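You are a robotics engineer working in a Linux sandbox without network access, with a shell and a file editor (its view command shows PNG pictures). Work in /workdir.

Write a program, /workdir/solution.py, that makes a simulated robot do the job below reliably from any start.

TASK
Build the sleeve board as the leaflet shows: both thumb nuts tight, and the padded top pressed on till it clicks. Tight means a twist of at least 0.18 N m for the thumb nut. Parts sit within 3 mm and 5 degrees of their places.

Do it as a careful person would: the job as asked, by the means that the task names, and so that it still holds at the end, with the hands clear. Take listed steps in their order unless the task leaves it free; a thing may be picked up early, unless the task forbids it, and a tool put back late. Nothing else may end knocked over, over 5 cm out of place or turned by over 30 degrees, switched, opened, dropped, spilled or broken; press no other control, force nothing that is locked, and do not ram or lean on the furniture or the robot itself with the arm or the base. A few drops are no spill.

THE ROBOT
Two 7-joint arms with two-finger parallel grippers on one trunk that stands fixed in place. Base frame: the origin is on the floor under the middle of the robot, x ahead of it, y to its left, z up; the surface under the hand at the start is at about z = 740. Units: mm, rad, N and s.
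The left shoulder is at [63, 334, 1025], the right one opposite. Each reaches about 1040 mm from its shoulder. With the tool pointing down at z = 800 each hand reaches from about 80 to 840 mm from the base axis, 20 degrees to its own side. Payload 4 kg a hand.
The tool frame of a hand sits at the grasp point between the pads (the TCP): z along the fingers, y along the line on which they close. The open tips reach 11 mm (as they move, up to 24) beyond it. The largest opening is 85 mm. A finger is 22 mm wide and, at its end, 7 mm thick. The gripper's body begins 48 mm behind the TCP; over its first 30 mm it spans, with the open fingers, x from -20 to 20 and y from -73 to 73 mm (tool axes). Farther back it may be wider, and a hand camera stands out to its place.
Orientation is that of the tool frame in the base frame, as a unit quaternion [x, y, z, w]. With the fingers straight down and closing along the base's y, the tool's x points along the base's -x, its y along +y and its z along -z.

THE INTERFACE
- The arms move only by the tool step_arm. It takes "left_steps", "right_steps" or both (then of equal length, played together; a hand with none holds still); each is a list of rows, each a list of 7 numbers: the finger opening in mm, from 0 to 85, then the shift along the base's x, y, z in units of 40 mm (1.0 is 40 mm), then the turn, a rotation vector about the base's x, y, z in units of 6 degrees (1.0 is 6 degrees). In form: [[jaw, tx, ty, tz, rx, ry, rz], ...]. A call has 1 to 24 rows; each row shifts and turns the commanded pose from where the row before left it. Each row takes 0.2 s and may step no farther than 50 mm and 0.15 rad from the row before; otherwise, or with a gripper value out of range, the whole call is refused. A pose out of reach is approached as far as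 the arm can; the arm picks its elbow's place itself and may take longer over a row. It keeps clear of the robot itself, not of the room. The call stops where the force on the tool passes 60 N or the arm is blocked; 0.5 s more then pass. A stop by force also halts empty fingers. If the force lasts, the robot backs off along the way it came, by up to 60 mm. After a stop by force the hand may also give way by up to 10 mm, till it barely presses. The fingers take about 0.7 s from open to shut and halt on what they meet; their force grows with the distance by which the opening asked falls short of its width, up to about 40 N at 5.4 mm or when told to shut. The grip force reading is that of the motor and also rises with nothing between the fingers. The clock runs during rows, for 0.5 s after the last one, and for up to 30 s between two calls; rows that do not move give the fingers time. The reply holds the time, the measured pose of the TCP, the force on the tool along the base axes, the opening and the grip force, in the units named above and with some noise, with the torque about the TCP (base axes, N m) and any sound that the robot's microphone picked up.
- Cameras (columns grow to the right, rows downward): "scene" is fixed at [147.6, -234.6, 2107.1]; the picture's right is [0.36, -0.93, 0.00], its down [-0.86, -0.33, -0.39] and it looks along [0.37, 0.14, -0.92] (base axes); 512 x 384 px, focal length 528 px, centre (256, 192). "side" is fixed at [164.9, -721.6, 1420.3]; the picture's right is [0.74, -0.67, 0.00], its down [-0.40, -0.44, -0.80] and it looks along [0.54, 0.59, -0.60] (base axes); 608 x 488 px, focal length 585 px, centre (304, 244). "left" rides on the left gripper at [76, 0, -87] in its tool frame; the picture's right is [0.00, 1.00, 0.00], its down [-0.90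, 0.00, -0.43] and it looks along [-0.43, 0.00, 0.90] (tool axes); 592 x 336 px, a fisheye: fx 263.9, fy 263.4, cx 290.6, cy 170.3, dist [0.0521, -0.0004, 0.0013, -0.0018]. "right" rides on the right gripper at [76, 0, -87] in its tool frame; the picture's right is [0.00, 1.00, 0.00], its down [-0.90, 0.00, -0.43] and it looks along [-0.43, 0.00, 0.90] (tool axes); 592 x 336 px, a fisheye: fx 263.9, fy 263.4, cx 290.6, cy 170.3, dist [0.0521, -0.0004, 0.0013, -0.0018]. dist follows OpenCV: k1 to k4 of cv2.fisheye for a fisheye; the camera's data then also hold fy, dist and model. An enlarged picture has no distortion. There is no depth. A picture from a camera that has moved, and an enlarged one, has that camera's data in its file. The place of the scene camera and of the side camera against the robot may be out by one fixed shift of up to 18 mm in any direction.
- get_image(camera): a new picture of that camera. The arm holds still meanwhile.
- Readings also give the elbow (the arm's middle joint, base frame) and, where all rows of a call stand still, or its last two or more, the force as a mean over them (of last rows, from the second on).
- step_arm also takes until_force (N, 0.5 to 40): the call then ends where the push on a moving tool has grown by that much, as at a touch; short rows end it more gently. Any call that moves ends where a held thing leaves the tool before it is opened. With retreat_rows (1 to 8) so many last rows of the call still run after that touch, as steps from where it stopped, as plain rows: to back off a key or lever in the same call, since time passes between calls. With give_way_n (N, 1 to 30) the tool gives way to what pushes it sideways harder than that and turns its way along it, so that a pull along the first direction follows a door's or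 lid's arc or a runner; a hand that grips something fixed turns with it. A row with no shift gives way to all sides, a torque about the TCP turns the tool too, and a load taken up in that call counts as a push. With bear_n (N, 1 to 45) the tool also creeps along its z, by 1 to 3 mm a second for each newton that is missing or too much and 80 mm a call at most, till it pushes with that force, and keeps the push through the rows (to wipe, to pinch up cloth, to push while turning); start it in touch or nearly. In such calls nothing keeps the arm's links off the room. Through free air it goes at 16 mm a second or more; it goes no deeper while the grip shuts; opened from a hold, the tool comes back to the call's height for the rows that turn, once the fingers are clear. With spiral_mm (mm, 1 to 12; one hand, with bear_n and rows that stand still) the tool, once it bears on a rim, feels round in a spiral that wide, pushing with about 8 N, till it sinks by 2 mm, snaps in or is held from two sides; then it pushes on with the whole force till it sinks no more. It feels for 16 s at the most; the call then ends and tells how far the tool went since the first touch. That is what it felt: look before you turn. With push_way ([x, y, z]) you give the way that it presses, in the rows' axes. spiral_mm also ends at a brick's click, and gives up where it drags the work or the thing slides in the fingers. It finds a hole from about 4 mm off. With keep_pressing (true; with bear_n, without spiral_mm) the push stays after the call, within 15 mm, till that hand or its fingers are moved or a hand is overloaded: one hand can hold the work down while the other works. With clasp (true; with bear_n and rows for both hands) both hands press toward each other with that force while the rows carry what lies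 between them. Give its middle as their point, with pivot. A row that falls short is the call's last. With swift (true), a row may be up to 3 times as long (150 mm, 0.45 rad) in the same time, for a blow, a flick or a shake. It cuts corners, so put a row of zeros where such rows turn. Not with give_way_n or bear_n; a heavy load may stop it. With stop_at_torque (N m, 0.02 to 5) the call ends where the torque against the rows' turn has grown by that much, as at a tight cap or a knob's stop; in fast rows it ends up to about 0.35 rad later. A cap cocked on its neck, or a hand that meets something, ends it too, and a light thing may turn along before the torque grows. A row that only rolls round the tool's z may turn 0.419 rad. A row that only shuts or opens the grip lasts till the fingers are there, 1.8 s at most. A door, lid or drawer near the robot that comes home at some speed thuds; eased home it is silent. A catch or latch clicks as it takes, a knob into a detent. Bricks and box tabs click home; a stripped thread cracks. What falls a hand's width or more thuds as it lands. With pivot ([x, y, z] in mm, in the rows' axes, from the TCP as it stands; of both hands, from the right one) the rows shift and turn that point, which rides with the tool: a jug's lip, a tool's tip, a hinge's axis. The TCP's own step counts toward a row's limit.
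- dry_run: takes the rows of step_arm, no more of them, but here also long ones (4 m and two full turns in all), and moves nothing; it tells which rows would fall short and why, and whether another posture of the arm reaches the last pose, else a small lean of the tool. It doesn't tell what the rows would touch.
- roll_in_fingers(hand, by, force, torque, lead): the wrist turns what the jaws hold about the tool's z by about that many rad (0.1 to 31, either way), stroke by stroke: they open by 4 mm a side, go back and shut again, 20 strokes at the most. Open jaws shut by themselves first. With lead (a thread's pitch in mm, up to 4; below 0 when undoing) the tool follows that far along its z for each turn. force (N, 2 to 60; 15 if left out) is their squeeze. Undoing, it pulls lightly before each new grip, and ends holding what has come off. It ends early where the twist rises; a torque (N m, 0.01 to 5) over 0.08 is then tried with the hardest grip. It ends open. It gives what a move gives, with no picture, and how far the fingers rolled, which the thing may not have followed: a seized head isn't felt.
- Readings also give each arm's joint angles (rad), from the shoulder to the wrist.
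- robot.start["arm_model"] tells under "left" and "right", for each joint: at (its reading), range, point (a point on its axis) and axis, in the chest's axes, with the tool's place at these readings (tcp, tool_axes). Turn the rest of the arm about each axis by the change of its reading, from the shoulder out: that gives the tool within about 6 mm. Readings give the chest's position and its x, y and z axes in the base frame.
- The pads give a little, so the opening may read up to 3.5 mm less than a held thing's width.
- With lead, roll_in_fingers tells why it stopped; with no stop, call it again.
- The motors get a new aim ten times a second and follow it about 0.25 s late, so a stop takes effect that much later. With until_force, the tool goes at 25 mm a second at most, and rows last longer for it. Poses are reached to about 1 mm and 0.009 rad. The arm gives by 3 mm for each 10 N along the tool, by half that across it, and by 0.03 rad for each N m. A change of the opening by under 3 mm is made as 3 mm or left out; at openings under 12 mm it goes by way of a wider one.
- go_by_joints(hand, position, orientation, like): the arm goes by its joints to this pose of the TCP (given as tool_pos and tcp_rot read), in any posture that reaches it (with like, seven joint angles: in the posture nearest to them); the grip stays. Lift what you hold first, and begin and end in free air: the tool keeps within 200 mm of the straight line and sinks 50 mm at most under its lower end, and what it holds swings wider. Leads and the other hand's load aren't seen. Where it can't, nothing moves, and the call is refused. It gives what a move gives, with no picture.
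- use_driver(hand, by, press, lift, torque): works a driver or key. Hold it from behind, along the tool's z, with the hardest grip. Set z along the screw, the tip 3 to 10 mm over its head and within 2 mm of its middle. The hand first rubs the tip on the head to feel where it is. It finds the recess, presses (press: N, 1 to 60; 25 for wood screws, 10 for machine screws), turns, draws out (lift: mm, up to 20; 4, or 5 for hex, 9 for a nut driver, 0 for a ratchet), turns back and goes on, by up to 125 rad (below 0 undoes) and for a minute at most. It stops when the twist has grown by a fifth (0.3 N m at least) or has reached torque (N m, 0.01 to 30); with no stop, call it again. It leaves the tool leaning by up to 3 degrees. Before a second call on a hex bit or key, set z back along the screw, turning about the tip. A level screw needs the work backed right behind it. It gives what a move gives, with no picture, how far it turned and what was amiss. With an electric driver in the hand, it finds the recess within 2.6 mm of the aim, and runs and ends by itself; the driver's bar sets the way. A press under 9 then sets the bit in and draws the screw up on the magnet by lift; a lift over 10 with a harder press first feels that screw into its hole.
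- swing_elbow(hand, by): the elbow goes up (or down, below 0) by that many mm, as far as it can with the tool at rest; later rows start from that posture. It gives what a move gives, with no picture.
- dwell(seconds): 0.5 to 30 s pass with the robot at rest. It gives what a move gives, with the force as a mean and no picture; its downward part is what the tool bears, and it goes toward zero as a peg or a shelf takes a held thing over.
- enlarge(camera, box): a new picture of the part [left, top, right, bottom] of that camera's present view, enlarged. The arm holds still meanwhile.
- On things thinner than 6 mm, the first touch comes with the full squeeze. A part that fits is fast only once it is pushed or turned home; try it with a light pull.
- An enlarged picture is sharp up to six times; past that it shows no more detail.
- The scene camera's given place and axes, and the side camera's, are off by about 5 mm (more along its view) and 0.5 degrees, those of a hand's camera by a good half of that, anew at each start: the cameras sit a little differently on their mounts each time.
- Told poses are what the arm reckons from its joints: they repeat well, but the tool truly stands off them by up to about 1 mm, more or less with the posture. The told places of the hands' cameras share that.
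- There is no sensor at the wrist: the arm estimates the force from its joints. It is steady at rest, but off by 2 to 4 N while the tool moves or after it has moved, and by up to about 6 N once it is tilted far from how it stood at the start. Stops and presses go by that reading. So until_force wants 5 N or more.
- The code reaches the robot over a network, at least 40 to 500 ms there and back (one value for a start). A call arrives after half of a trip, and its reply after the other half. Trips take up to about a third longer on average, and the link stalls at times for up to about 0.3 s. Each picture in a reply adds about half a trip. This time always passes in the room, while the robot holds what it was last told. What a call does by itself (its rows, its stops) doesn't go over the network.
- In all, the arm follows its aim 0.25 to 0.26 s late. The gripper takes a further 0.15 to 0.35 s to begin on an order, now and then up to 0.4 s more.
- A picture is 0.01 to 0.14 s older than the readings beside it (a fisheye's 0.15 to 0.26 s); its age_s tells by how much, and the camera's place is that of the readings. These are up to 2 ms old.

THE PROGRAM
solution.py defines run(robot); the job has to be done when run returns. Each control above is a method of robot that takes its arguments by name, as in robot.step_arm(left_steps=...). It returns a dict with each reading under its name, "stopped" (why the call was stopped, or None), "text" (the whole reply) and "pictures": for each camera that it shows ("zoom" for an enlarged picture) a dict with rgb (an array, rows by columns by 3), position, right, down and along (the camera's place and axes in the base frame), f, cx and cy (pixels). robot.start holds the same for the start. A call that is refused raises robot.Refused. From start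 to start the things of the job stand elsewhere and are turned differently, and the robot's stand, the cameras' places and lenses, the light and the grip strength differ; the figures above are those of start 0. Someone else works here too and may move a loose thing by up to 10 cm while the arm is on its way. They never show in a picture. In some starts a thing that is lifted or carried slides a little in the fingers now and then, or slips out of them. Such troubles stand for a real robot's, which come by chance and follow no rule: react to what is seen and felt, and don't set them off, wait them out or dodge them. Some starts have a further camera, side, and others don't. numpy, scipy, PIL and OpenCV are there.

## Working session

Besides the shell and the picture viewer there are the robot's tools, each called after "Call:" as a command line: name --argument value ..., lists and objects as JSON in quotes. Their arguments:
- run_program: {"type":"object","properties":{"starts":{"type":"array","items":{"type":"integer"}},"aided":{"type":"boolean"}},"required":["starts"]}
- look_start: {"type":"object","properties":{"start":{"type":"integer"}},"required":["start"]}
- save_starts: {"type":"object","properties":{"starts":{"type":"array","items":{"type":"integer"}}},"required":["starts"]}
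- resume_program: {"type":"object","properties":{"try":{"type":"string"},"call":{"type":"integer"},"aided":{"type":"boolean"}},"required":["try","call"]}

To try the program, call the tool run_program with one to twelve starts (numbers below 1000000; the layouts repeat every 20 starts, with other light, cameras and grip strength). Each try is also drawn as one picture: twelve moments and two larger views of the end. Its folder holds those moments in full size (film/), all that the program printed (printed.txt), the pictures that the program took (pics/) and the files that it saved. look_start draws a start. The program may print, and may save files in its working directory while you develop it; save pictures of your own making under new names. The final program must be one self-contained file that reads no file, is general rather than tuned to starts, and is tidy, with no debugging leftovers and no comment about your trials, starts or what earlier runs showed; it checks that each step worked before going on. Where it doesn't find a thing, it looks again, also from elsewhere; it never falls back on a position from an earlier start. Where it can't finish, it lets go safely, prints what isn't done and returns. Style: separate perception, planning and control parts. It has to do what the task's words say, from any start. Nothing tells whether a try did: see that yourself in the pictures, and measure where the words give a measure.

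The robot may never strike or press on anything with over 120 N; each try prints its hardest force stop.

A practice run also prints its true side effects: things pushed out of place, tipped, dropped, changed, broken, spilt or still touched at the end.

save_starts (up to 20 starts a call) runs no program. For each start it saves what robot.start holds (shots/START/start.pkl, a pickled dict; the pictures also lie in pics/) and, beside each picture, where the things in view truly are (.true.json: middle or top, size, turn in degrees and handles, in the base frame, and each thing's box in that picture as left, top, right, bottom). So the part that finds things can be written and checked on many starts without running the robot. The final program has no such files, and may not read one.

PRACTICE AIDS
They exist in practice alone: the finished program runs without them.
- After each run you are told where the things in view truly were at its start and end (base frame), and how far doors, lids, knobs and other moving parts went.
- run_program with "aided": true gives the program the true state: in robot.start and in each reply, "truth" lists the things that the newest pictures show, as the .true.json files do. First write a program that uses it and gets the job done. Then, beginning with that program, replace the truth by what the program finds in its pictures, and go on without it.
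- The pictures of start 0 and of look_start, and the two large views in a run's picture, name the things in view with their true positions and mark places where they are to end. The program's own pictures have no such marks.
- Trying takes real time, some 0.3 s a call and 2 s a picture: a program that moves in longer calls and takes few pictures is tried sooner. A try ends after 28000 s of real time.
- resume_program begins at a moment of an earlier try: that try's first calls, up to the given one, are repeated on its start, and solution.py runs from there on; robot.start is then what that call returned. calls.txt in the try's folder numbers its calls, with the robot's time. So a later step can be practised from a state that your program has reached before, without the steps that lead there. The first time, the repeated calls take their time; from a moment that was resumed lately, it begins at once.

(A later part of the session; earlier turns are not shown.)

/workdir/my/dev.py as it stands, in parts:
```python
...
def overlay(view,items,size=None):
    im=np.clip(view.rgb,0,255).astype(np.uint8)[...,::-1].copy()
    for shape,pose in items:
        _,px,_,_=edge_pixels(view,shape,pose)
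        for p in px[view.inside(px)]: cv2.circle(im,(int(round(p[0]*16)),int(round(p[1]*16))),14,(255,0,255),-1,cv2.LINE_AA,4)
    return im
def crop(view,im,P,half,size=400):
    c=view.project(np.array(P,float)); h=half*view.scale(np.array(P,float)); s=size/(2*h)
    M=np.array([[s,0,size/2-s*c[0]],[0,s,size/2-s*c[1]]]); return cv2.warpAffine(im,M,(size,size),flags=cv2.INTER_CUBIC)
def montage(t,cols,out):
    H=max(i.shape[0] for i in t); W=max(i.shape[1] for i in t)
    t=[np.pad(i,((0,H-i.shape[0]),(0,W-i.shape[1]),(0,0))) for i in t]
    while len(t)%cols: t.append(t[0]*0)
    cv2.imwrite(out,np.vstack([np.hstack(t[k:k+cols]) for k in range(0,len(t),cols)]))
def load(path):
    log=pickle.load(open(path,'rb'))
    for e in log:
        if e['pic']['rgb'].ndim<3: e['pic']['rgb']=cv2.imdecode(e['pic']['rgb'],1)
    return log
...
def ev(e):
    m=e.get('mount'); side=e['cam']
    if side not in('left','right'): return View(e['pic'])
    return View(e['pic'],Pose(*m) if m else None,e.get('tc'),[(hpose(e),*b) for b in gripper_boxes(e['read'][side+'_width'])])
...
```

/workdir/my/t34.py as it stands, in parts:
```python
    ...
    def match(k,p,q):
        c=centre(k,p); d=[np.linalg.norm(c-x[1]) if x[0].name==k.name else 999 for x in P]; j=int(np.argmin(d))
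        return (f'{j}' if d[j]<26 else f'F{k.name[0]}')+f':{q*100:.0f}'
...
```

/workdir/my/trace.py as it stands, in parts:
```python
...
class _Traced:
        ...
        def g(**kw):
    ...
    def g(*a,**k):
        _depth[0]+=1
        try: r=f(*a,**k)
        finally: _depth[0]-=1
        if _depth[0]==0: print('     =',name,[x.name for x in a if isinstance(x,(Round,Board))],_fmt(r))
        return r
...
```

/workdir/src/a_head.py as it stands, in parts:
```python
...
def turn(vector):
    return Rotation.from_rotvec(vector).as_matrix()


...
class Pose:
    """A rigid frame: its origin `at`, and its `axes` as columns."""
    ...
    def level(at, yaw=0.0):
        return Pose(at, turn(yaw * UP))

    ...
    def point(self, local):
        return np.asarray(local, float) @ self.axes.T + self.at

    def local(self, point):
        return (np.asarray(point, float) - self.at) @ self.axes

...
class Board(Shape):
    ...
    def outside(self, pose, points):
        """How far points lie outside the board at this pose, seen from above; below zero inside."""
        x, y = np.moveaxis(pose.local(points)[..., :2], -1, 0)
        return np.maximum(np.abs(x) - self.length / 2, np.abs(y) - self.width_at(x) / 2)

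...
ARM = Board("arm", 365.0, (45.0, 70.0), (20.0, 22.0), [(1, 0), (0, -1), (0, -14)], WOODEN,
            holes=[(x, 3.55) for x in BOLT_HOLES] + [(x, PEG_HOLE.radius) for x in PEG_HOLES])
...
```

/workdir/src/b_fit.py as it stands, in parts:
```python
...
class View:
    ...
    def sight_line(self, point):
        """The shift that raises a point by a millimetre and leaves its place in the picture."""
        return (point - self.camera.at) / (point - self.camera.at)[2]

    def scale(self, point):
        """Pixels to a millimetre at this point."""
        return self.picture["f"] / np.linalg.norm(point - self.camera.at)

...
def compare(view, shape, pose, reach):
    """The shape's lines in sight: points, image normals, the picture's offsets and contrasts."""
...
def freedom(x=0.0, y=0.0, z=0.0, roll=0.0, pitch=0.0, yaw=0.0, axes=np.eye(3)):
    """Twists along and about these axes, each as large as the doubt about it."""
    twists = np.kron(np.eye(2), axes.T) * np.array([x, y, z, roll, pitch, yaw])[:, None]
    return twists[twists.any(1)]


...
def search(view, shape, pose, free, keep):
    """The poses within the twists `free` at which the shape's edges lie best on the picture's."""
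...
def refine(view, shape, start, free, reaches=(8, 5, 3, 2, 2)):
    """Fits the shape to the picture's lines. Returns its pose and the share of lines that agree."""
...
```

```bash
cd /workdir && cat > my/t38.py <<'EOF'
exec(open('my/dev.py').read())
import re
T=[]
for r in sorted(glob.glob('runs/014*')):
    L=open(r+'/trace.txt').read().split('\n'); log=load(r+'/log.pkl')
    for i,l in enumerate(L):
        m=re.search(r"measure_loose_board \['arm'\] \(\[(.*?)\] r\[(.*?)\] ([0-9.]+)",l)
        if m:
            n=int(re.match(r'  #(\d+)',L[i-1])[1]); e=[e for e in log if e['n']==n][0]; v=ev(e)
            p=Pose([float(x) for x in m[1].split()],turn(np.radians([float(x) for x in m[2].split()])))
            p,q=refine(v,ARM,Pose.level(p.at+v.sight_line(p.at)*(774-p.at[2]),p.yaw),freedom(x=5,y=5,yaw=0.02))
            pts,nrm,gaps,con=compare(v,ARM,p,4); loc=p.local(pts); g=gaps/v.scale(p.at)
            edge=np.abs(ARM.outside(p,pts))<9
            grp={'wide':edge&(loc[:,0]>180),'nar':edge&(loc[:,0]<-178)}
            for s,nm in((1,'+'),(-1,'-')):
                for a,b in((-160,-60),(-50,50),(60,160)): grp[f'{nm}{a}']=edge&(loc[:,1]*s>0)&(loc[:,0]>a)&(loc[:,0]<b)
            print(r[-4:],m[3],f'{q:.2f} sc{v.scale(p.at):.1f} eye',p.local(v.camera.at).round(),' '.join(f'{k}:{np.median(g[x]):.1f}' for k,x in grp.items() if x.any()))
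            if len(T)<8 and float(m[3])<0.7:
                im=overlay(v,[(ARM,p)]); T+=[crop(v,im,p.point([x,0,0]),42,340) for x in(-150,-50,50,150)]
montage(T,4,'my/a.png')
EOF
python3 my/t38.py
```

```text
1201 0.65 0.65 sc1.0 eye [ 42. 121. 365.] wide:0.0 nar:0.3 +-160:-2.3 +-50:-3.1 +60:-3.1 --160:0.0 --50:-0.0 -60:-0.0
1202 0.78 0.78 sc1.0 eye [ 41. 134. 362.] wide:0.2 nar:0.2 +-160:0.5 +-50:0.1 +60:-3.1 --160:0.2 --50:0.1 -60:-0.1
1203 0.95 0.95 sc1.0 eye [ 32. 133. 360.] wide:-0.3 nar:-0.5 +-160:0.3 +-50:-0.3 +60:-0.4 --160:0.1 --50:-0.1 -60:-0.2
1205 0.92 0.92 sc0.9 eye [ 93. 112. 359.] wide:-0.2 nar:-0.4 +-160:0.4 +-50:-0.0 +60:-0.3 --160:0.2 --50:-0.0 -60:-0.1
1209 0.74 0.75 sc1.0 eye [-30.  98. 367.] wide:0.1 nar:-0.1 +-160:-3.1 +-50:-2.9 +60:-2.7 --160:0.1 --50:-0.0 -60:-0.1
1212 0.88 0.88 sc1.0 eye [ -1. 115. 360.] wide:-0.0 nar:-0.3 +-160:-2.6 +-50:-0.2 +60:-0.1 --160:0.0 --50:-0.1 -60:-0.1
1213 0.71 0.72 sc1.0 eye [ 15. 100. 364.] wide:-0.1 nar:0.1 +-160:-1.8 +-50:-3.1 +60:-3.1 --160:0.1 --50:0.0 -60:-0.0
1214 0.65 0.64 sc1.0 eye [ 34.  95. 364.] wide:0.0 nar:0.6 +-160:-3.1 +-50:-1.9 +60:-2.0 --160:0.3 --50:0.0 -60:-0.0
1215 0.94 0.95 sc1.0 eye [ 24. 111. 361.] wide:-0.3 nar:-0.4 +-160:0.3 +-50:-0.2 +60:-0.2 --160:0.1 --50:-0.1 -60:-0.2
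1216 0.71 0.71 sc1.0 eye [ 12. 104. 363.] wide:0.3 nar:0.4 +-160:-3.1 +-50:-3.1 +60:-2.5 --160:0.1 --50:-0.0 -60:-0.0
1217 0.67 0.67 sc1.0 eye [ 28. 101. 360.] wide:0.1 nar:0.4 +-160:-3.1 +-50:-3.1 +60:-3.1 --160:0.0 --50:-0.1 -60:-0.0
1219 0.77 0.76 sc0.9 eye [ 58. 101. 363.] wide:-0.4 nar:-1.2 +-160:-3.2 +-50:0.3 +60:-2.8 --160:0.0 --50:0.0 -60:-0.0
```

View /workdir/my/a.png

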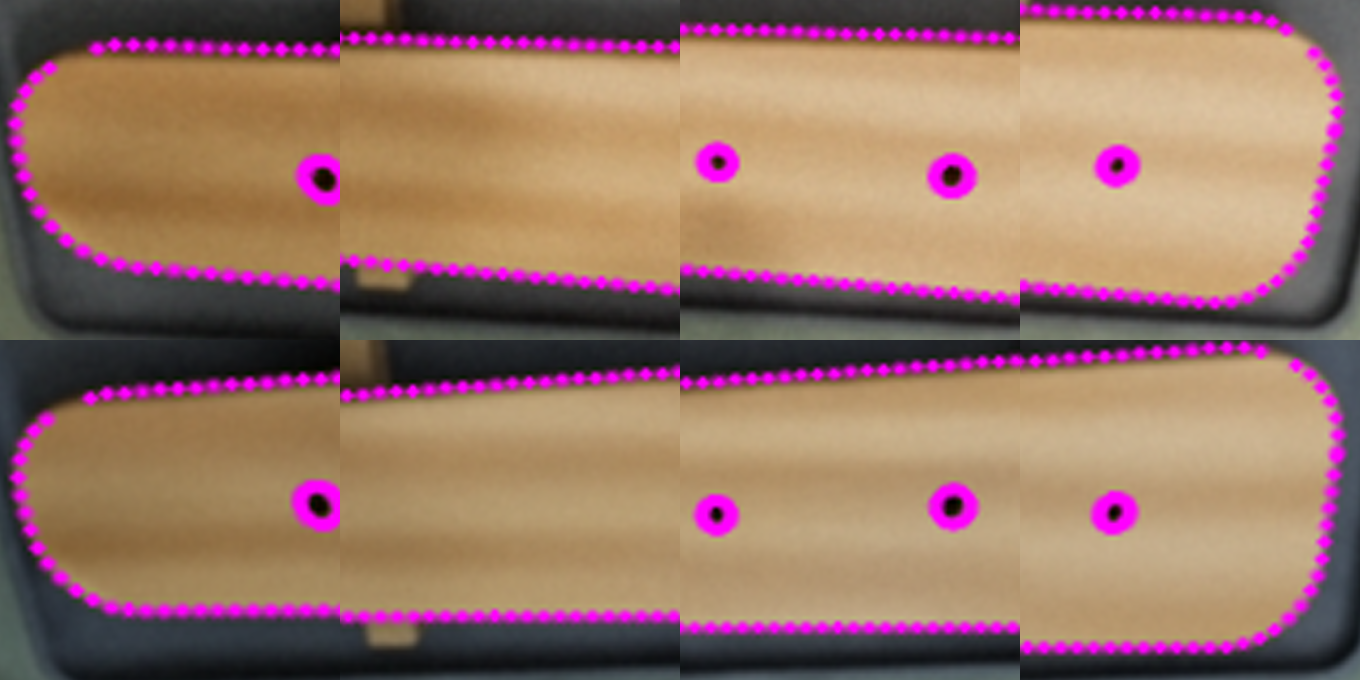

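```bash
cd /workdir && wc -l src/*.py && cat src/a_head.py src/b_fit.py
```

```text
  270 src/a_head.py
  273 src/b_fit.py
  234 src/c_spot.py
  225 src/d_plan.py
  288 src/e_hand.py
  431 src/f_job.py
 1721 total
"""Builds the sleeve board: posts, arm, washers, thumb nuts and padded top, in the leaflet's order.

The file has four parts: geometry (frames and the shapes of the parts), perception (finding and
measuring parts in pictures), planning (reach, grips and free room) and control (the hands and
the steps of the job). Lengths are in mm and angles in rad.
"""
import itertools
from contextlib import suppress
from functools import partial

import cv2
import numpy as np
from scipy.ndimage import gaussian_filter1d
from scipy.optimize import least_squares
from scipy.spatial.transform import Rotation

# ======================================================================================
# Geometry
# ======================================================================================

AHEAD = np.array([1.0, 0.0, 0.0])
UP = np.array([0.0, 0.0, 1.0])

TABLE_Z = 740.0
TRAY_Z = TABLE_Z + 6.0
PIN_Z = TABLE_Z + 14.0          # the washers lie on pins
BATTEN_Z = TABLE_Z + 20.0       # the long parts lie on battens
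BASE_Z = TABLE_Z + 18.0
POST_Z = BASE_Z + 77.0
ARM_Z = POST_Z + 14.0
WASHER_Z = ARM_Z + 3.0
NUT_Z = WASHER_Z + 13.0
TOP_Z = ARM_Z + 26.0
BOLT_Z = TABLE_Z + 127.0

BOLTS_ON_BASE = (15.0, 130.0)   # along each board, from its middle towards its wide end
BOLT_HOLES = (17.5, 132.5)
PEG_HOLES = (75.0, -117.0)
PEG_LENGTH = 10.0
CLEAR_Z = TOP_Z + 12.0          # what is carried above this height clears all on the table
PITCH = 1.0
STRIPE_SPACING = 12.0           # on the padded top, on average; the pattern repeats after five


def wrap(angle):
    return (angle + np.pi) % (2 * np.pi) - np.pi


def direction(yaw):
    return np.array([np.cos(yaw), np.sin(yaw), 0.0])


def turn(vector):
    return Rotation.from_rotvec(vector).as_matrix()


def turn_between(first, second):
    """The rotation vector that takes the axes `first` to the axes `second`."""
    return Rotation.from_matrix(second @ first.T).as_rotvec()


class Pose:
    """A rigid frame: its origin `at`, and its `axes` as columns."""

    def __init__(self, at, axes=None):
        self.at = np.array(at, float)
        self.axes = np.eye(3) if axes is None else np.array(axes, float)

    @staticmethod
    def level(at, yaw=0.0):
        return Pose(at, turn(yaw * UP))

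    def __matmul__(self, other):
        return Pose(self.point(other.at), self.axes @ other.axes)

    def inverse(self):
        return Pose(-self.axes.T @ self.at, self.axes.T)

    def point(self, local):
        return np.asarray(local, float) @ self.axes.T + self.at

    def local(self, point):
        return (np.asarray(point, float) - self.at) @ self.axes

    def shifted(self, shift):
        return Pose(self.at + shift, self.axes)

    def at_height(self, z):
        return Pose([self.at[0], self.at[1], z], self.axes)

    def along(self, x, z):
        """The point at x along this frame, set to the height z."""
        return np.r_[self.point([x, 0, 0])[:2], z]

    def moved(self, twist):
        """Shifted by twist[:3] and turned about its origin by twist[3:]."""
        return Pose(self.at + twist[:3], turn(twist[3:]) @ self.axes)

    def spun(self, angle):
        return Pose(self.at, turn(angle * UP) @ self.axes)

    @property
    def yaw(self):
        return np.arctan2(self.axes[1, 0], self.axes[0, 0])

    @property
    def tilt(self):
        return np.arccos(np.clip(self.axes[2, 2], -1, 1))


def pose_through(points, stations, z):
    """The level pose at height z that has these two points at these places along its x."""
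    way = (points[1] - points[0]) * np.sign(stations[1] - stations[0])
    yaw = np.arctan2(way[1], way[0])
    return Pose.level(np.mean(points, 0) - np.mean(stations) * direction(yaw), yaw).at_height(z)


def ring(radius, z, count, x=0.0):
    """Points and tangents of a level circle."""
    angle = np.linspace(0, 2 * np.pi, count, endpoint=False)
    cos, sin = np.cos(angle), np.sin(angle)
    return np.c_[x + radius * cos, radius * sin, np.full(count, z)], np.c_[-sin, cos, 0 * cos]


class Shape:
    """Something whose lines can be looked for in a picture."""
    tint, stripes, upside_down = None, (), None

    def edges(self, eye):
        """Points and tangents of the edges seen from `eye`, and which are the tinted outline."""
        return np.zeros((0, 3)), np.zeros((0, 3)), np.zeros(0, bool)


class Round(Shape):
    """A turned part. Its origin is the middle of its top face.

    `rings` are the (radius, z) of edges that are seen all round from above. Of `skirts` only the
    near half is seen, and of `brows` the far one. `walls` are the (radius, z, z) of its cylinders.
    `underside` gives the rings that it shows when it lies upside down, if these are others.
    """

    def __init__(self, name, radius, height, rings, skirts=(), brows=(), walls=(), underside=None):
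        self.name, self.radius, self.height = name, radius, height
        self.rings, self.skirts, self.brows, self.walls = rings, skirts, brows, walls
        if underside:
            self.upside_down = Round(name, radius, height, underside, skirts, brows, walls)

    def edges(self, eye):
        parts = [ring(r, z, int(24 + 2 * r)) for r, z in self.rings]
        for halves, near, count in ((self.skirts, True, 24), (self.brows, False, 54)):
            for r, z in halves:
                points, tangents = ring(r, z, int(count + 2 * r))
                seen = (points[:, :2] @ eye[:2] > r * r) == near
                parts.append((points[seen], tangents[seen]))
        distance, bearing = np.hypot(eye[0], eye[1]), np.arctan2(eye[1], eye[0])
        for r, upper, lower in self.walls:
            if distance > 1.5 * r:
                z = np.arange(upper, lower, -max(1.0, (upper - lower) / 14))
                for side in (-1, 1):
                    foot = r * direction(bearing + side * np.arccos(r / distance))
                    parts.append((foot + np.outer(z, UP), np.tile(UP, (len(z), 1))))
        points, tangents = (np.vstack(column) for column in zip(*parts))
        return points, tangents, np.zeros(len(points), bool)


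class Toppled(Shape):
    """A turned part that lies on its side. Its origin is its middle, and x runs along its axis.

    `flank` gives distances from the middle and the part's radii there.
    """

    def __init__(self, upright, flank):
        self.name, self.radius, self.height = upright.name, upright.radius, upright.radius
        self.upright, self.length, self.flank = upright, upright.height, flank

    def edges(self, eye):
        half, bearing = self.length / 2 - 0.5, np.arctan2(eye[2], eye[1])
        span = np.arccos(min(self.radius / np.hypot(eye[1], eye[2]), 1.0))
        run, parts = np.linspace(-1, 1, 24), []
        for side in (-1, 1):
            outward = np.roll(direction(bearing + side * span), 1)
            flank = np.outer(np.interp(abs(half * run), *self.flank), outward)
            parts.append((flank + np.outer(half * run, AHEAD), np.tile(AHEAD, (len(run), 1))))
            angle = bearing + np.pi * (side * eye[0] > half) + span * run
            rim = (self.radius - 0.5) * np.c_[0 * run, np.cos(angle), np.sin(angle)]
            parts.append((rim + side * half * AHEAD, np.cross(AHEAD, rim)))
        points, tangents = (np.vstack(column) for column in zip(*parts))
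        return points, tangents, np.zeros(len(points), bool)


class Board(Shape):
    """A long part with rounded corners. Its origin is the middle of its top face, x to its wide end.

    `profile` lists the (inset, z) of its side from top to bottom, `holes` their (x, radius) and
    `stripes` the x of light lines across its face. `tint` weighs the log colours so that the
    board stands out from what is round it.
    """

    def __init__(self, name, length, widths, corners, profile, tint, holes=(), stripes=()):
        self.name, self.length, self.widths, self.holes = name, length, widths, holes
        self.stripes = np.array([(x, y, 0.0) for x in stripes for y in (-13.5, -4.5, 4.5, 13.5)])
        self.profile, self.tint = np.array(profile, float), np.array(tint, np.float32)
        self.height = -self.profile[-1, 1]
        self.outline, self.normals = self._trace(corners)

    def width_at(self, x):
        return np.interp(x, [-self.length / 2, self.length / 2], self.widths)

    def outside(self, pose, points):
        """How far points lie outside the board at this pose, seen from above; below zero inside."""
        x, y = np.moveaxis(pose.local(points)[..., :2], -1, 0)
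        return np.maximum(np.abs(x) - self.length / 2, np.abs(y) - self.width_at(x) / 2)

    def _trace(self, corners, spacing=4.0):
        taper = np.arctan((self.widths[1] - self.widths[0]) / 2 / self.length)
        narrow, wide = corners
        x_narrow, x_wide = narrow - self.length / 2, self.length / 2 - wide
        y_narrow, y_wide = self.width_at(x_narrow) / 2 - narrow, self.width_at(x_wide) / 2 - wide
        side = np.pi / 2 + taper
        arcs = [(x_wide, y_wide, wide, 0, side), (x_narrow, y_narrow, narrow, side, np.pi),
                (x_narrow, -y_narrow, narrow, np.pi, 2 * np.pi - side),
                (x_wide, -y_wide, wide, -side, 0)]
        knots = []
        for x, y, r, start, end in arcs + arcs[:1]:
            knots += [(x + r * np.cos(a), y + r * np.sin(a), np.cos(a), np.sin(a))
                      for a in np.linspace(start, end, 24)]
        knots = np.array(knots[:4 * 24 + 1])
        run = np.r_[0, np.cumsum(np.linalg.norm(np.diff(knots[:, :2], axis=0), axis=1))]
        even = np.column_stack([np.interp(np.arange(0, run[-1], spacing), run, k) for k in knots.T])
        return even[:, :2], even[:, 2:]

    def edges(self, eye):
        outward = ((self.outline - eye[:2]) * self.normals).sum(1)
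        slope = (outward[:, None] - self.profile[:, 0]) / (eye[2] - self.profile[:, 1])
        inset, z = self.profile[slope.argmax(1)].T
        parts = [(np.c_[self.outline - inset[:, None] * self.normals, z],
                  np.c_[-self.normals[:, 1], self.normals[:, 0], 0 * z])]
        parts += [ring(r, 0.0, 20, x) for x, r in self.holes]
        points, tangents = (np.vstack(column) for column in zip(*parts))
        return points, tangents, np.arange(len(points)) < len(z)


class Cloth(Shape):
    """The stripes of a board without its outline. They alone tell how it sits between the fingers."""

    def __init__(self, board):
        self.stripes = board.stripes


WOODEN = (1.0, -1.0, 0.0)
BLUE = (-0.8, 0.0, 0.8)

POST = Round("post", 18.0, 75.0, rings=[(17.2, 0), (18, -0.8), (5.6, 0), (3.6, -2)],
             skirts=[(18, -12), (18, -74.2)], walls=[(18, -1, -12), (18, -64, -74)])
WASHER = Round("washer", 12.0, 3.0, rings=[(11.65, 0), (4.1, 0), (3.5, -0.6)], skirts=[(12, -2.6)])
NUT = Round("thumb nut", 13.0, 13.0, rings=[(12, 0), (13, -1), (4.35, 0), (3.35, -1)],
            skirts=[(13, -12)], walls=[(13, -1, -12)], underside=[(12.8, -1), (4.35, 0), (3.35, -1)])
TOPPLED = {POST: Toppled(POST, ([0, 8, 20, 23.5, 26], [16.9, 17.0, 17.8, 16.6, 18.0])),
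           NUT: Toppled(NUT, ([0], [12.9]))}
BOLT = Round("bolt", 3.0, 20.0, rings=[(2, 0)], brows=[(2.97, -1.5)], walls=[(2.97, -2, -10)])
PEG_HOLE = Round("peg hole", 4.3, 0.0, rings=[(4.3, 0)])
BASE = Board("base", 340.0, (110.0, 110.0), (20.0, 20.0), [(1, 0), (0, -1), (0, -18)], WOODEN)
ARM = Board("arm", 365.0, (45.0, 70.0), (20.0, 22.0), [(1, 0), (0, -1), (0, -14)], WOODEN,
            holes=[(x, 3.55) for x in BOLT_HOLES] + [(x, PEG_HOLE.radius) for x in PEG_HOLES])
TOP = Board("padded top", 365.0, (45.0, 70.0), (20.0, 22.0), [(4.1, 0), (1, -4), (0, -8), (0, -26)], BLUE,
            stripes=[STRIPE_SPACING * k + 0.22 * (k % 5) - 140.7 for k in range(-1, 26)])

LYING_Z = {POST: TRAY_Z + POST.height, WASHER: PIN_Z + WASHER.height, NUT: TRAY_Z + NUT.height,
           ARM: BATTEN_Z + ARM.height, TOP: BATTEN_Z + TOP.height}
SEATED_Z = {POST: POST_Z, ARM: ARM_Z, WASHER: WASHER_Z, NUT: NUT_Z, TOP: TOP_Z}

# ======================================================================================
# Perception
# ======================================================================================

GOOD_FIT = 0.6                              # the share of a shape's lines that a picture has to show
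SURVEY_HALF = np.array([230.0, 200.0])      # of the area in which one picture is searched for small parts
LOOK_ALIKES = {WASHER: (NUT,), NUT: (WASHER,), TOPPLED[NUT]: (NUT,)}


class View:
    """A picture with its camera.

    `mount` is how the camera truly sits against its told place, `table_colour` the hue that the
    table has in this camera, and `blockers` are (pose, low, high) boxes that stand in the way.
    """

    def __init__(self, picture, mount=None, table_colour=None, blockers=()):
        self.picture, self.blockers = picture, list(blockers)
        self.told = Pose(picture["position"],
                         np.column_stack([picture[k] for k in ("right", "down", "along")]))
        self.camera = self.told if mount is None else self.told @ mount
        self.rgb = np.asarray(picture["rgb"], np.float32)
        self.log = np.log(self.rgb + 15.0)
        self.table_colour = table_colour
        self._tensors = {}

    def project(self, points):
        """Pixel coordinates of points; those behind the camera fall far outside the picture."""
        lens, local = self.picture, self.camera.local(points)
        if lens.get("model") == "fisheye":
            off = np.hypot(local[..., 0], local[..., 1]) + 1e-9
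            angle = np.arctan2(off, local[..., 2])
            bent = angle * np.polyval(np.r_[lens["dist"][::-1], 1.0], angle ** 2)
            flat = local[..., :2] * (bent / off)[..., None]
            flat[angle > 1.1] = 99.0
        else:
            flat = local[..., :2] / np.maximum(local[..., 2:], 1e-3)
        return flat * (lens["f"], lens.get("fy", lens["f"])) + (lens["cx"] - 0.5, lens["cy"] - 0.5)

    def inside(self, pixels, margin=0.0):
        rows, columns = self.rgb.shape[:2]
        return ((pixels >= margin) & (pixels <= np.array([columns, rows]) - 1 - margin)).all(-1)

    def sees(self, points, margin=0.0):
        """Which points lie in the picture with no blocker before them."""
        seen = self.inside(self.project(points), margin)
        for pose, low, high in self.blockers:
            eye = pose.local(self.camera.at)
            ray = pose.local(points) - eye + 1e-9
            first, second = (low - eye) / ray, (high - eye) / ray
            enter, leave = np.minimum(first, second).max(-1), np.maximum(first, second).min(-1)
            seen &= ~((enter < leave) & (leave > 0) & (enter < 1))
        return seen

    def sight_line(self, point):
        """The shift that raises a point by a millimetre and leaves its place in the picture."""
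        return (point - self.camera.at) / (point - self.camera.at)[2]

    def scale(self, point):
        """Pixels to a millimetre at this point."""
        return self.picture["f"] / np.linalg.norm(point - self.camera.at)

    def hues(self, points):
        """Redness (red over green), warmth (green over blue) and lightness, against the table's."""
        red, green, blue = np.moveaxis(sample(self.log, self.project(points)), -1, 0)
        hues = np.stack([red - green, green - blue, (red + green + blue) / 3], -1)
        if self.table_colour is None:
            table = level_grid([550, 0, TABLE_Z], (250, 500), 10).reshape(-1, 3)
            self.table_colour = np.zeros(3)
            found = self.hues(table[self.sees(table)])
            self.table_colour = np.median(found[found[:, 0] < np.percentile(found[:, 0], 50)], 0)
        return hues - self.table_colour

    def tensor(self, blur):
        """The colour gradient's tensor (xx, xy, yy) at every pixel."""
        if blur not in self._tensors:
            self._tensors[blur] = gradient_tensor(self.log, blur)
        return self._tensors[blur]


def sample(image, pixels):
    shape = pixels.shape[:-1]
    flat = np.clip(pixels, -1e4, 1e4).astype(np.float32).reshape(-1, 2)
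    count, width = len(flat), 1024
    flat = np.pad(flat, ((0, width - count % width), (0, 0))).reshape(-1, width, 2)
    values = cv2.remap(image, flat, None, cv2.INTER_LINEAR, borderMode=cv2.BORDER_REPLICATE)
    return values.reshape(flat.shape[0] * width, -1)[:count].reshape(shape + image.shape[2:])


def gradient_tensor(image, blur):
    """Scaled so that a sharp step of height h gives about h squared across it."""
    smooth = cv2.GaussianBlur(image, (0, 0), blur)
    gx, gy = (cv2.Sobel(smooth, -1, 1 - k, k, scale=2.5 * np.hypot(blur, 1.0) / 8) for k in (0, 1))
    return np.dstack([(gx * gx).mean(2), (gx * gy).mean(2), (gy * gy).mean(2)])


def image_normals(view, points, tangents):
    along = view.project(points + 0.1 * tangents) - view.project(points)
    return along[:, ::-1] * [-1, 1] / (np.linalg.norm(along, axis=1, keepdims=True) + 1e-12)


def edge_pixels(view, shape, pose):
    """The shape's edges at this pose: points, their pixels and image normals, and outline flags."""
    points, tangents, outline = shape.edges(pose.local(view.camera.at))
    points = pose.point(points)
    return points, view.project(points), image_normals(view, points, tangents @ pose.axes.T), outline


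def summit(before, here, after):
    """Where a peak lies between three samples, counted from the middle one."""
    return np.clip((before - after) / (2 * np.minimum(before + after - 2 * here, -1e-6)), -1, 1)


def nearest_edges(view, shape, pixels, normals, outline, reach):
    """For each edge point: how far along its normal the picture's edge lies, and its contrast."""
    step = 0.5
    offsets = np.arange(-reach - 3, reach + 3 + step, step)
    sideways = np.c_[normals[:, 1], -normals[:, 0]]
    line = pixels[:, None] + offsets[:, None] * normals[:, None]
    colour = np.mean([sample(view.rgb, line + k * sideways[:, None]) for k in (-1.5, 0, 1.5)], 0)
    rise = (colour[:, 4:] - colour[:, :-4])[:, 4:-4]
    level = (colour[:, 12:] + colour[:, :-12]).mean(2) / 2 + 15.0
    slope = np.sqrt((rise ** 2).mean(2))
    contrast = slope / level
    if shape.tint is not None:
        tint = np.log(colour + 15.0) @ shape.tint
        drop = tint[:, :-12] - tint[:, 12:]
        contrast = np.where(outline[:, None], contrast * np.clip(drop / 0.05 - 0.4, 0, 1), contrast)
    offsets = offsets[6:-6]
    before, here, after = slope[:, :-2], slope[:, 1:-1], slope[:, 2:]
    peak = (here >= before) & (here > after)
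    contrast = contrast[:, 1:-1] * peak
    merit = contrast / (contrast + 0.15) * np.exp(-(offsets[1:-1] / reach) ** 2)
    rows, best = np.arange(len(pixels)), merit.argmax(1)
    return offsets[1:-1][best] + step * summit(before, here, after)[rows, best], contrast[rows, best]


def nearest_stripes(view, shape, pose):
    """The stripes' points in sight, where the picture has each of them, and its contrast."""
    step = 0.25
    patch = level_grid([0, 0, 0], (7.5, 4.5), step)[:, ::2] @ pose.axes.T
    points = pose.point(shape.stripes)
    points = points[view.sees(points[:, None, None] + patch[15:-1:15, ::9]).all((1, 2))]
    if not len(points):
        return points, points, np.zeros(0)
    red = sample(view.log, view.project(points[:, None, None] + patch))[..., 0].mean(2)
    ridge = -25 * gaussian_filter1d(red - red.mean(1, keepdims=True), 5, order=2)[:, 11:-11]
    rows, best = np.arange(len(points)), ridge[:, 1:-1].argmax(1) + 1
    before, here, after = (ridge[rows, best + k] for k in (-1, 0, 1))
    shifts = step * (best - ridge.shape[1] // 2 + summit(before, here, after))
    return points, points + np.outer(shifts, pose.axes[:, 0]), np.maximum(here, 0)


def compare(view, shape, pose, reach):
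    """The shape's lines in sight: points, image normals, the picture's offsets and contrasts."""
    points, pixels, normals, outline = edge_pixels(view, shape, pose)
    gaps, contrast = nearest_edges(view, shape, pixels, normals, outline, reach)
    lines = [column[view.sees(points, 4)] for column in (points, normals, gaps, contrast)]
    if len(shape.stripes):
        points, found, contrast = nearest_stripes(view, shape, pose)
        normals = image_normals(view, points, pose.axes[:, 1])
        gaps = ((view.project(found) - view.project(points)) * normals).sum(1)
        lines = [np.concatenate(pair) for pair in zip(lines, (points, normals, gaps, contrast))]
    return lines


def freedom(x=0.0, y=0.0, z=0.0, roll=0.0, pitch=0.0, yaw=0.0, axes=np.eye(3)):
    """Twists along and about these axes, each as large as the doubt about it."""
    twists = np.kron(np.eye(2), axes.T) * np.array([x, y, z, roll, pitch, yaw])[:, None]
    return twists[twists.any(1)]


def displaced(points, centre, twists):
    """The points after each of these small twists about the centre."""
    return points + twists[:, None, :3] + np.cross(twists[:, None, 3:], points - centre)


def edge_evidence(view, pixels, normals, blur):
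    """From 0 to 1: how clearly the picture has edges with these normals at these pixels."""
    xx, xy, yy = np.moveaxis(sample(view.tensor(blur), pixels), -1, 0)
    across = xx * normals[:, 0] ** 2 + 2 * xy * normals.prod(1) + yy * normals[:, 1] ** 2
    contrast = np.maximum(2 * across - xx - yy, 0) ** 0.5
    return contrast / (contrast + 0.12) * view.inside(pixels)


def search(view, shape, pose, free, keep):
    """The poses within the twists `free` at which the shape's edges lie best on the picture's."""
    points, _, normals, _ = edge_pixels(view, shape, pose)
    if len(shape.stripes):
        borders = pose.point(shape.stripes + np.outer((-1) ** np.arange(len(shape.stripes)), [1.2, 0, 0]))
        points, normals = np.r_[points, borders], np.r_[normals, image_normals(view, borders, pose.axes[:, 1])]
    points, normals = (column[view.sees(points)] for column in (points, normals))
    if not len(points):
        return [pose]
    spans = np.abs(((view.project(displaced(points, pose.at, free)) - view.project(points)) * normals).sum(2))
    for blur in (1.5, 2.0, 3.0, 4.0, 6.0):
        counts = (np.percentile(spans, 90, axis=1) / (1.2 * blur) + 0.5).astype(int)
        if np.prod(2 * counts + 1.0) * len(points) < 3e6:
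            break
    cells = np.indices(2 * counts + 1).reshape(len(counts), -1).T - counts
    twists = cells / np.maximum(counts, 1) @ free
    score = edge_evidence(view, view.project(displaced(points, pose.at, twists)), normals, blur).mean(1)
    poses = []
    for _ in range(keep):
        best = score.argmax()
        poses += [pose.moved(twists[best])] * bool(score[best] >= 0)
        score[np.abs(cells - cells[best]).max(1) < 5] = -1
    return poses


def refine(view, shape, start, free, reaches=(8, 5, 3, 2, 2)):
    """Fits the shape to the picture's lines. Returns its pose and the share of lines that agree."""
    amounts = np.zeros(len(free))
    for reach in reaches + (None,):
        pose = start.moved(amounts @ free)
        points, normals, gaps, contrast = compare(view, shape, pose, reach or 2)
        if len(points) < 15:
            return pose, 0.0
        if reach is None:
            return pose, float(np.mean((np.abs(gaps) < 1.2) & (contrast > 0.04)))
        nudged = view.project(displaced(points, pose.at, 1e-2 * free))
        slopes = 1e2 * ((nudged - view.project(points)) * normals).sum(2).T
        change = np.zeros(len(free))
        for tolerance in (reach, reach / 2, reach / 4):
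            weights = contrast ** 2 / (contrast ** 2 + 0.08 ** 2)
            weights = weights / (1 + ((gaps - slopes @ change) / tolerance) ** 2) ** 2
            change = np.linalg.solve(slopes.T * weights @ slopes + np.eye(len(free)),
                                     slopes.T * weights @ gaps - amounts)
        amounts = amounts + change


def best_fit(fits):
    return max(fits, key=lambda fit: fit[-1])


def measure(view, shape, guess, free, keep=3):
    """The shape's pose within the twists `free` of the guess, and the fit's quality from 0 to 1."""
    fit = best_fit(refine(view, shape, start, free) for start in search(view, shape, guess, free, keep))
    if shape.upside_down and fit[1] < 0.72:
        return best_fit([fit, measure(view, shape.upside_down, guess, free, keep)])
    return fit


def measure_upright(view, shape, guess, doubt, z_doubt=0.0):
    """Measures an upright round part whose top lies within `doubt` of `guess`."""
    return measure(view, shape, Pose(guess), freedom(x=doubt, y=doubt, z=z_doubt))


def solve_mount(sightings, heights):
    """How a hand camera sits, from marks of known height seen from several sides.

    A sighting is (told camera pose, mark number, the mark in the camera's frame).
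    Returns the mount, the marks' places and the miss of each sighting in mm.
    """
    def mount_of(x):
        return Pose(x[:3], turn(x[3:6]))

    def misses(x):
        marks = x[6:].reshape(-1, 3)
        found = np.array([(told @ mount_of(x)).local(marks[k]) for told, k, _ in sightings])
        return np.cross(found, rays)

    def residuals(x):
        return np.r_[misses(x).ravel() / 0.2, x[:3] / 6.0, x[3:6] / 0.006, (x[8::3] - heights) / 0.2]

    rays = np.array([seen / np.linalg.norm(seen) for _, _, seen in sightings])
    places = np.zeros((len(heights), 3))
    for told, k, seen in sightings:
        places[k] = told.point(seen)
    x = least_squares(residuals, np.r_[np.zeros(6), places.ravel()], loss="soft_l1", x_scale="jac").x
    return mount_of(x), x[6:].reshape(-1, 3), np.linalg.norm(misses(x), axis=1)
```

```bash
cd /workdir && cat src/c_spot.py
```

```text
def level_grid(middle, half, step):
    """Points of a level plane: rows along x and columns along y."""
    x, y = (np.arange(-(h // step), h // step + 1) * step for h in half)
    return np.dstack(np.meshgrid(x, y, [0.0], indexing="ij")) + np.asarray(middle, float)


def is_wood(hues):
    return (np.abs(hues[..., 0] - 0.32) < 0.14) & (np.abs(hues[..., 1] - 0.33) < 0.22)


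def is_table(hues):
    return (np.abs(hues[..., 0]) < 0.09) & (np.abs(hues[..., 1]) < 0.11) & (hues[..., 2] > -0.7)


def is_cloth(hues):
    return (hues[..., 1] + 0.12 * np.minimum(-hues[..., 2], 0.5) < -0.21) & (hues[..., 2] > -0.9)


def peaks(score, count, apart):
    """The places of the highest peaks, at least `apart` cells from each other."""
    score = score.copy()
    for _ in range(count):
        row, column = np.unravel_index(score.argmax(), score.shape)
        yield score[row, column], row, column
        cv2.circle(score, (int(column), int(row)), int(apart), -9.0, -1)


def spot_board(view, shape, z, base=None, step=4.0):
    """Where a board of this shape lies best in a wide picture, with a score of up to 1.

    The wood of the `base`, where that is given, is not taken for the board's.
    """
    points = level_grid([620, 0, z], (520, 800), step)
    hues = cv2.GaussianBlur(view.hues(points).astype(np.float32), (0, 0), 1.0 if shape is TOP else 0.3)
    evidence = np.where(is_cloth(hues) if shape is TOP else is_wood(hues), 1.0, -1.0)
    evidence = (evidence * view.sees(points)).astype(np.float32)
    if base is not None and shape is ARM:
        evidence[BASE.outside(base, points) < 20] = 0.0
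    around = level_grid([0, 0, 0], (200, 200), step)
    best = (-1.0, None)
    for yaw in np.radians(np.arange(0, 180 if shape is BASE else 360, 3)):
        outside = shape.outside(Pose.level([0, 0, 0], yaw), around)
        body, band = outside < 0, (outside > 0) & (outside < 18)
        kernel = (body / body.sum() - band / band.sum()).astype(np.float32) / 2
        score, row, column = next(peaks(cv2.filter2D(evidence, -1, kernel, borderType=0), 1, 1))
        if score > best[0]:
            best = (score, Pose.level(points[row, column], yaw))
    return best[1], float(best[0])


def measure_board(view, shape, guess):
    """Measures a board that lies near `guess`, either way round."""
    free = freedom(x=12, y=10, z=1, yaw=0.06, axes=guess.axes)
    return best_fit(measure(view, shape, guess.spun(spin), free) for spin in (0, np.pi))


def measure_mounted_arm(view, last_seen, wood):
    """Measures the arm on its posts: where it was last seen, or near the rough pose of the `wood`.

    Its outline is faint against the base, so its peg holes count towards the quality.
    """
    def with_holes(pose, quality):
        holes = [measure_upright(view, PEG_HOLE, pose.point([x, 0, 0]), 2.0)[1] for x in PEG_HOLES]
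        return pose, (2 * quality + min(holes)) / 3

    free = freedom(x=30, y=18, z=1, yaw=0.16, axes=wood.axes)
    guesses = [wood.shifted(x * wood.axes[:, 0]).at_height(ARM_Z) for x in (-60, 0, 60)]
    fits = [measure(view, ARM, guess.spun(spin), free, 2) for guess in guesses for spin in (0, np.pi)]
    return best_fit(with_holes(*fit) for fit in fits + [measure_loose_board(view, ARM, last_seen)])


def measure_loose_board(view, shape, guess):
    """Measures a board that shows near `guess`, but may lie higher, lower or aslant."""
    def fit(rise, pitch, spin):
        start = guess.shifted(rise * view.sight_line(guess.at)) @ hand_pose([0, 0, 0], spin, pitch)
        starts = search(view, shape, start, freedom(x=60, y=14, yaw=0.07, axes=start.axes), 2)
        return best_fit(refine(view, shape, pose, free, (12, 12, 8, 5, 3, 2, 2)) for pose in starts)

    level = measure_board(view, shape, guess)
    if level[1] > 0.8:
        return level
    free = freedom(x=20, y=20, z=25, roll=0.15, pitch=0.15, yaw=0.06, axes=guess.axes)
    lies = ((-22, 0), (0, 0), (30, 0), (80, 0), (0, -0.12), (0, 0.12), (45, -0.33), (45, 0.33))
    aslant = best_fit(fit(rise, pitch, spin) for rise, pitch in lies for spin in (0, np.pi))
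    return aslant if aslant[1] > level[1] + 0.05 else level


def spot_round(view, shape, z, middle, count=5, step=1.0):
    """Places at height z where a picture shows the part's face: two circles, one inside the other."""
    points = level_grid([middle[0], middle[1], z], SURVEY_HALF, step)
    tensor = gradient_tensor(sample(view.log, view.project(points)), 0.8)
    tensor /= (np.sqrt(tensor[..., 0] + tensor[..., 2]) + 0.15)[..., None] ** 2
    tensor *= view.sees(points)[..., None]
    around = level_grid([0, 0, 0], (shape.radius + 3,) * 2, step)
    radius, twice = np.linalg.norm(around, axis=2), 2 * np.arctan2(around[..., 0], around[..., 1])
    score = 1.0
    for circle in (shape.radius - 0.4, shape.rings[-1][0] + 0.3):
        weight = np.exp(-((radius - circle) / 0.8) ** 2)
        weight /= weight.sum()
        radial = (cv2.filter2D(tensor[..., 0] - tensor[..., 2], -1, weight * np.cos(twice))
                  + cv2.filter2D(2 * tensor[..., 1], -1, weight * np.sin(twice)))
        score = score * np.sqrt(np.maximum(radial, 0))
    return [Pose(points[row, column]) for peak, row, column in peaks(score, count, shape.radius / step) if peak > 0.2]


def looks_brass(view, top):
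    """Whether the part with this top is yellow. Its face may glare white, so its rim and side count too."""
    rim = ring(12.5, -0.5, 48)[0]
    rim = rim[np.argsort(rim @ (view.camera.at - top))[-16:]]
    face, rim, side = (np.median(view.hues(top + points)[:, 1]) for points in (ring(8.5, 0, 24)[0], rim, rim - 7 * UP))
    return face > 0.12 or max(rim, side) > 0.45


def has_colour(view, shape, at):
    """Whether what shows at this place has the colour of such a part."""
    if isinstance(shape, Toppled):
        hues = view.hues(at[..., None, :] + ring(4.0, 0, 8)[0]).mean(-2)
        return (np.abs(hues[..., 0] - 0.32) < 0.18) & (hues[..., 1] > (0.36 if shape is TOPPLED[NUT] else 0.08))
    return shape is POST or looks_brass(view, at) == (shape is NUT)


def measure_from_afar(view, shape, guess):
    """Measures a small part in a picture that is too coarse to tell its height or slant."""
    return measure(view, shape, guess, freedom(x=3, y=3, z=1, yaw=0.08 * isinstance(shape, Toppled)))


def measure_from_near(view, shape, guess, doubt=10.0):
    """Measures a small part that shows near `guess`, but may lie higher, lower or aslant."""
    def fit(start, slide, rise, tilt, keep):
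        free = freedom(x=slide, y=slide, roll=tilt * (not toppled), pitch=tilt, yaw=0.15 * toppled, axes=guess.axes)
        free = np.vstack([free, np.r_[rise * view.sight_line(guess.at), 0, 0, 0]])
        pose, quality = measure(view, shape, start, free, keep)
        return pose, quality * (abs(pose.at[2] - guess.at[2]) < 28.0)

    toppled = isinstance(shape, Toppled)
    level = fit(guess, doubt, 16.0, 0.0, 3)
    if level[1] > 0.8:
        return level
    start, slide, count = (guess, doubt, 2) if toppled else (level[0], 3.0, 8)
    hinges = [direction(guess.yaw + np.pi / 2 + 2 * np.pi * k / count) for k in range(count)]
    aslant = best_fit(fit(start.moved(np.r_[0, 0, 0, 0.35 * hinge]), slide, 10.0, 0.15, 1) for hinge in hinges)
    return aslant if aslant[1] > level[1] + 0.08 else level


def identify(view, shape, guess, method):
    """Measures what was taken for this shape. Returns the shape that it has, its pose and the fit's quality."""
    fits = []
    for kind in (shape, *LOOK_ALIKES.get(shape, ())):
        pose, quality = method(view, kind, guess)
        fits.append((kind, pose, quality - 0.3 * (not has_colour(view, kind, pose.at))))
    return best_fit(fits)


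def spot_toppled(view, shape, middle, count=5):
    """Poses at which a picture best shows the outline of such a part round a patch of its colour."""
    guesses = []
    for centre in level_grid([middle[0], middle[1], TRAY_Z + shape.radius], SURVEY_HALF + 40, 80.0).reshape(-1, 3):
        places = level_grid(centre, (40, 40), 2.0).reshape(-1, 3)
        places = places[view.sees(places) & has_colour(view, shape, places)]
        if len(places):
            shifts, fits = view.project(places) - view.project(centre), []
            for yaw in np.radians(np.arange(0, 180, 6)):
                _, pixels, normals, _ = edge_pixels(view, shape, Pose.level(centre, yaw))
                sides = edge_evidence(view, pixels + shifts[:, None], normals, 2.0).reshape(len(places), 4, -1)
                score = sides.mean(2).prod(1) ** 0.25
                fits.append((Pose.level(places[score.argmax()], yaw), score.max()))
            guesses.append(best_fit(fits))
    return [pose for pose, score in sorted(guesses, key=lambda guess: -guess[1])[:count] if score > 0.4]


def confirmed(view, guesses, least):
    """Those (shape, pose) guesses that fit the picture with at least this quality, the best first."""
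    found = []
    fits = [identify(view, shape, guess, measure_from_afar) for shape, guess in guesses]
    for kind, pose, quality in sorted(fits, key=lambda fit: -fit[2]):
        if quality > least and all(np.linalg.norm(pose.at - other.at) > 15 for _, other in found):
            found.append((kind, pose))
    return found


def spot_small_parts(view, middle, arm=None):
    """The (shape, pose) of the upright posts, washers and nuts round this place, also on the `arm`."""
    guesses = [(shape, pose) for shape in (POST, WASHER, NUT)
               for pose in spot_round(view, shape, LYING_Z[shape], middle)]
    if arm is not None:
        guesses += [(shape, pose) for shape in (WASHER, NUT)
                    for pose in spot_round(view, shape, ARM_Z + shape.height, middle) if ARM.outside(arm, pose.at) < 0]
    return confirmed(view, guesses, GOOD_FIT)


def spot_toppled_parts(view, middle, shape):
    """The (shape, pose) of what may be such toppled parts round this place."""
    return confirmed(view, [(shape, pose) for pose in spot_toppled(view, shape, middle)], 0.5)


def shows_on_bolt(view, base, pose):
    """Whether a part that was spotted at this pose is only one that sits on a bolt."""
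    seats = np.array([base.along(x, z) for x in BOLTS_ON_BASE for z in (POST_Z, WASHER_Z, NUT_Z)])
    return np.linalg.norm(view.project(seats) - view.project(pose.at), axis=1).min() < 12 * view.scale(pose.at)


def measure_held(view, shape, hand, held, slide):
    """Measures a part between the fingers, where it may have slid or swivelled from `held`."""
    long = isinstance(shape, Board)
    lines = Cloth(shape) if shape is TOP else shape
    free = freedom(x=slide, y=0.5, z=8, roll=0.01, pitch=0.08 if long else 0.3, yaw=0.01 * long, axes=hand.axes)
    fits = [refine(view, lines, hand @ held, free)]
    if long or fits[0][1] < 0.8:
        fits.append(measure(view, lines, hand @ held.shifted(-5 * UP), free, keep=6))
    if shape is TOP:
        found = hand.inverse() @ best_fit(fits)[0]
        nearest = round((held.at[0] - found.at[0]) / STRIPE_SPACING)
        fits = [refine(view, lines, hand @ found @ Pose([(nearest + k) * STRIPE_SPACING, 0, 0]), free)
                for k in range(-2, 3)]
    pose, quality = best_fit(fits)
    return hand.inverse() @ pose, quality


def aligned(view, base):
    """The view, with its camera so shifted that it shows the base where that is known to be."""
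    seen, _ = measure_board(view, BASE, spot_board(view, BASE, BASE_Z)[0])
    return View(view.picture, view.told.inverse() @ view.camera.shifted(base.at - seen.at))


def free_room(view, base):
    """How far each point of the table is from anything but the base. Returns it as a function."""
    step, half = 4.0, np.array([520.0, 800.0])
    points = level_grid([620, 0, TABLE_Z], half, step)
    hues = cv2.GaussianBlur(view.hues(points).astype(np.float32), (0, 0), 0.8)
    taken = ~(is_table(hues) & view.sees(points)) & (BASE.outside(base, points) > 12)
    taken = cv2.morphologyEx(taken.astype(np.uint8), cv2.MORPH_OPEN, np.ones((5, 5), np.uint8))
    room = cv2.distanceTransform(1 - taken, cv2.DIST_L2, 5) * step
    return lambda places: sample(room, ((places - points[0, 0]) / step)[..., 1::-1])
```

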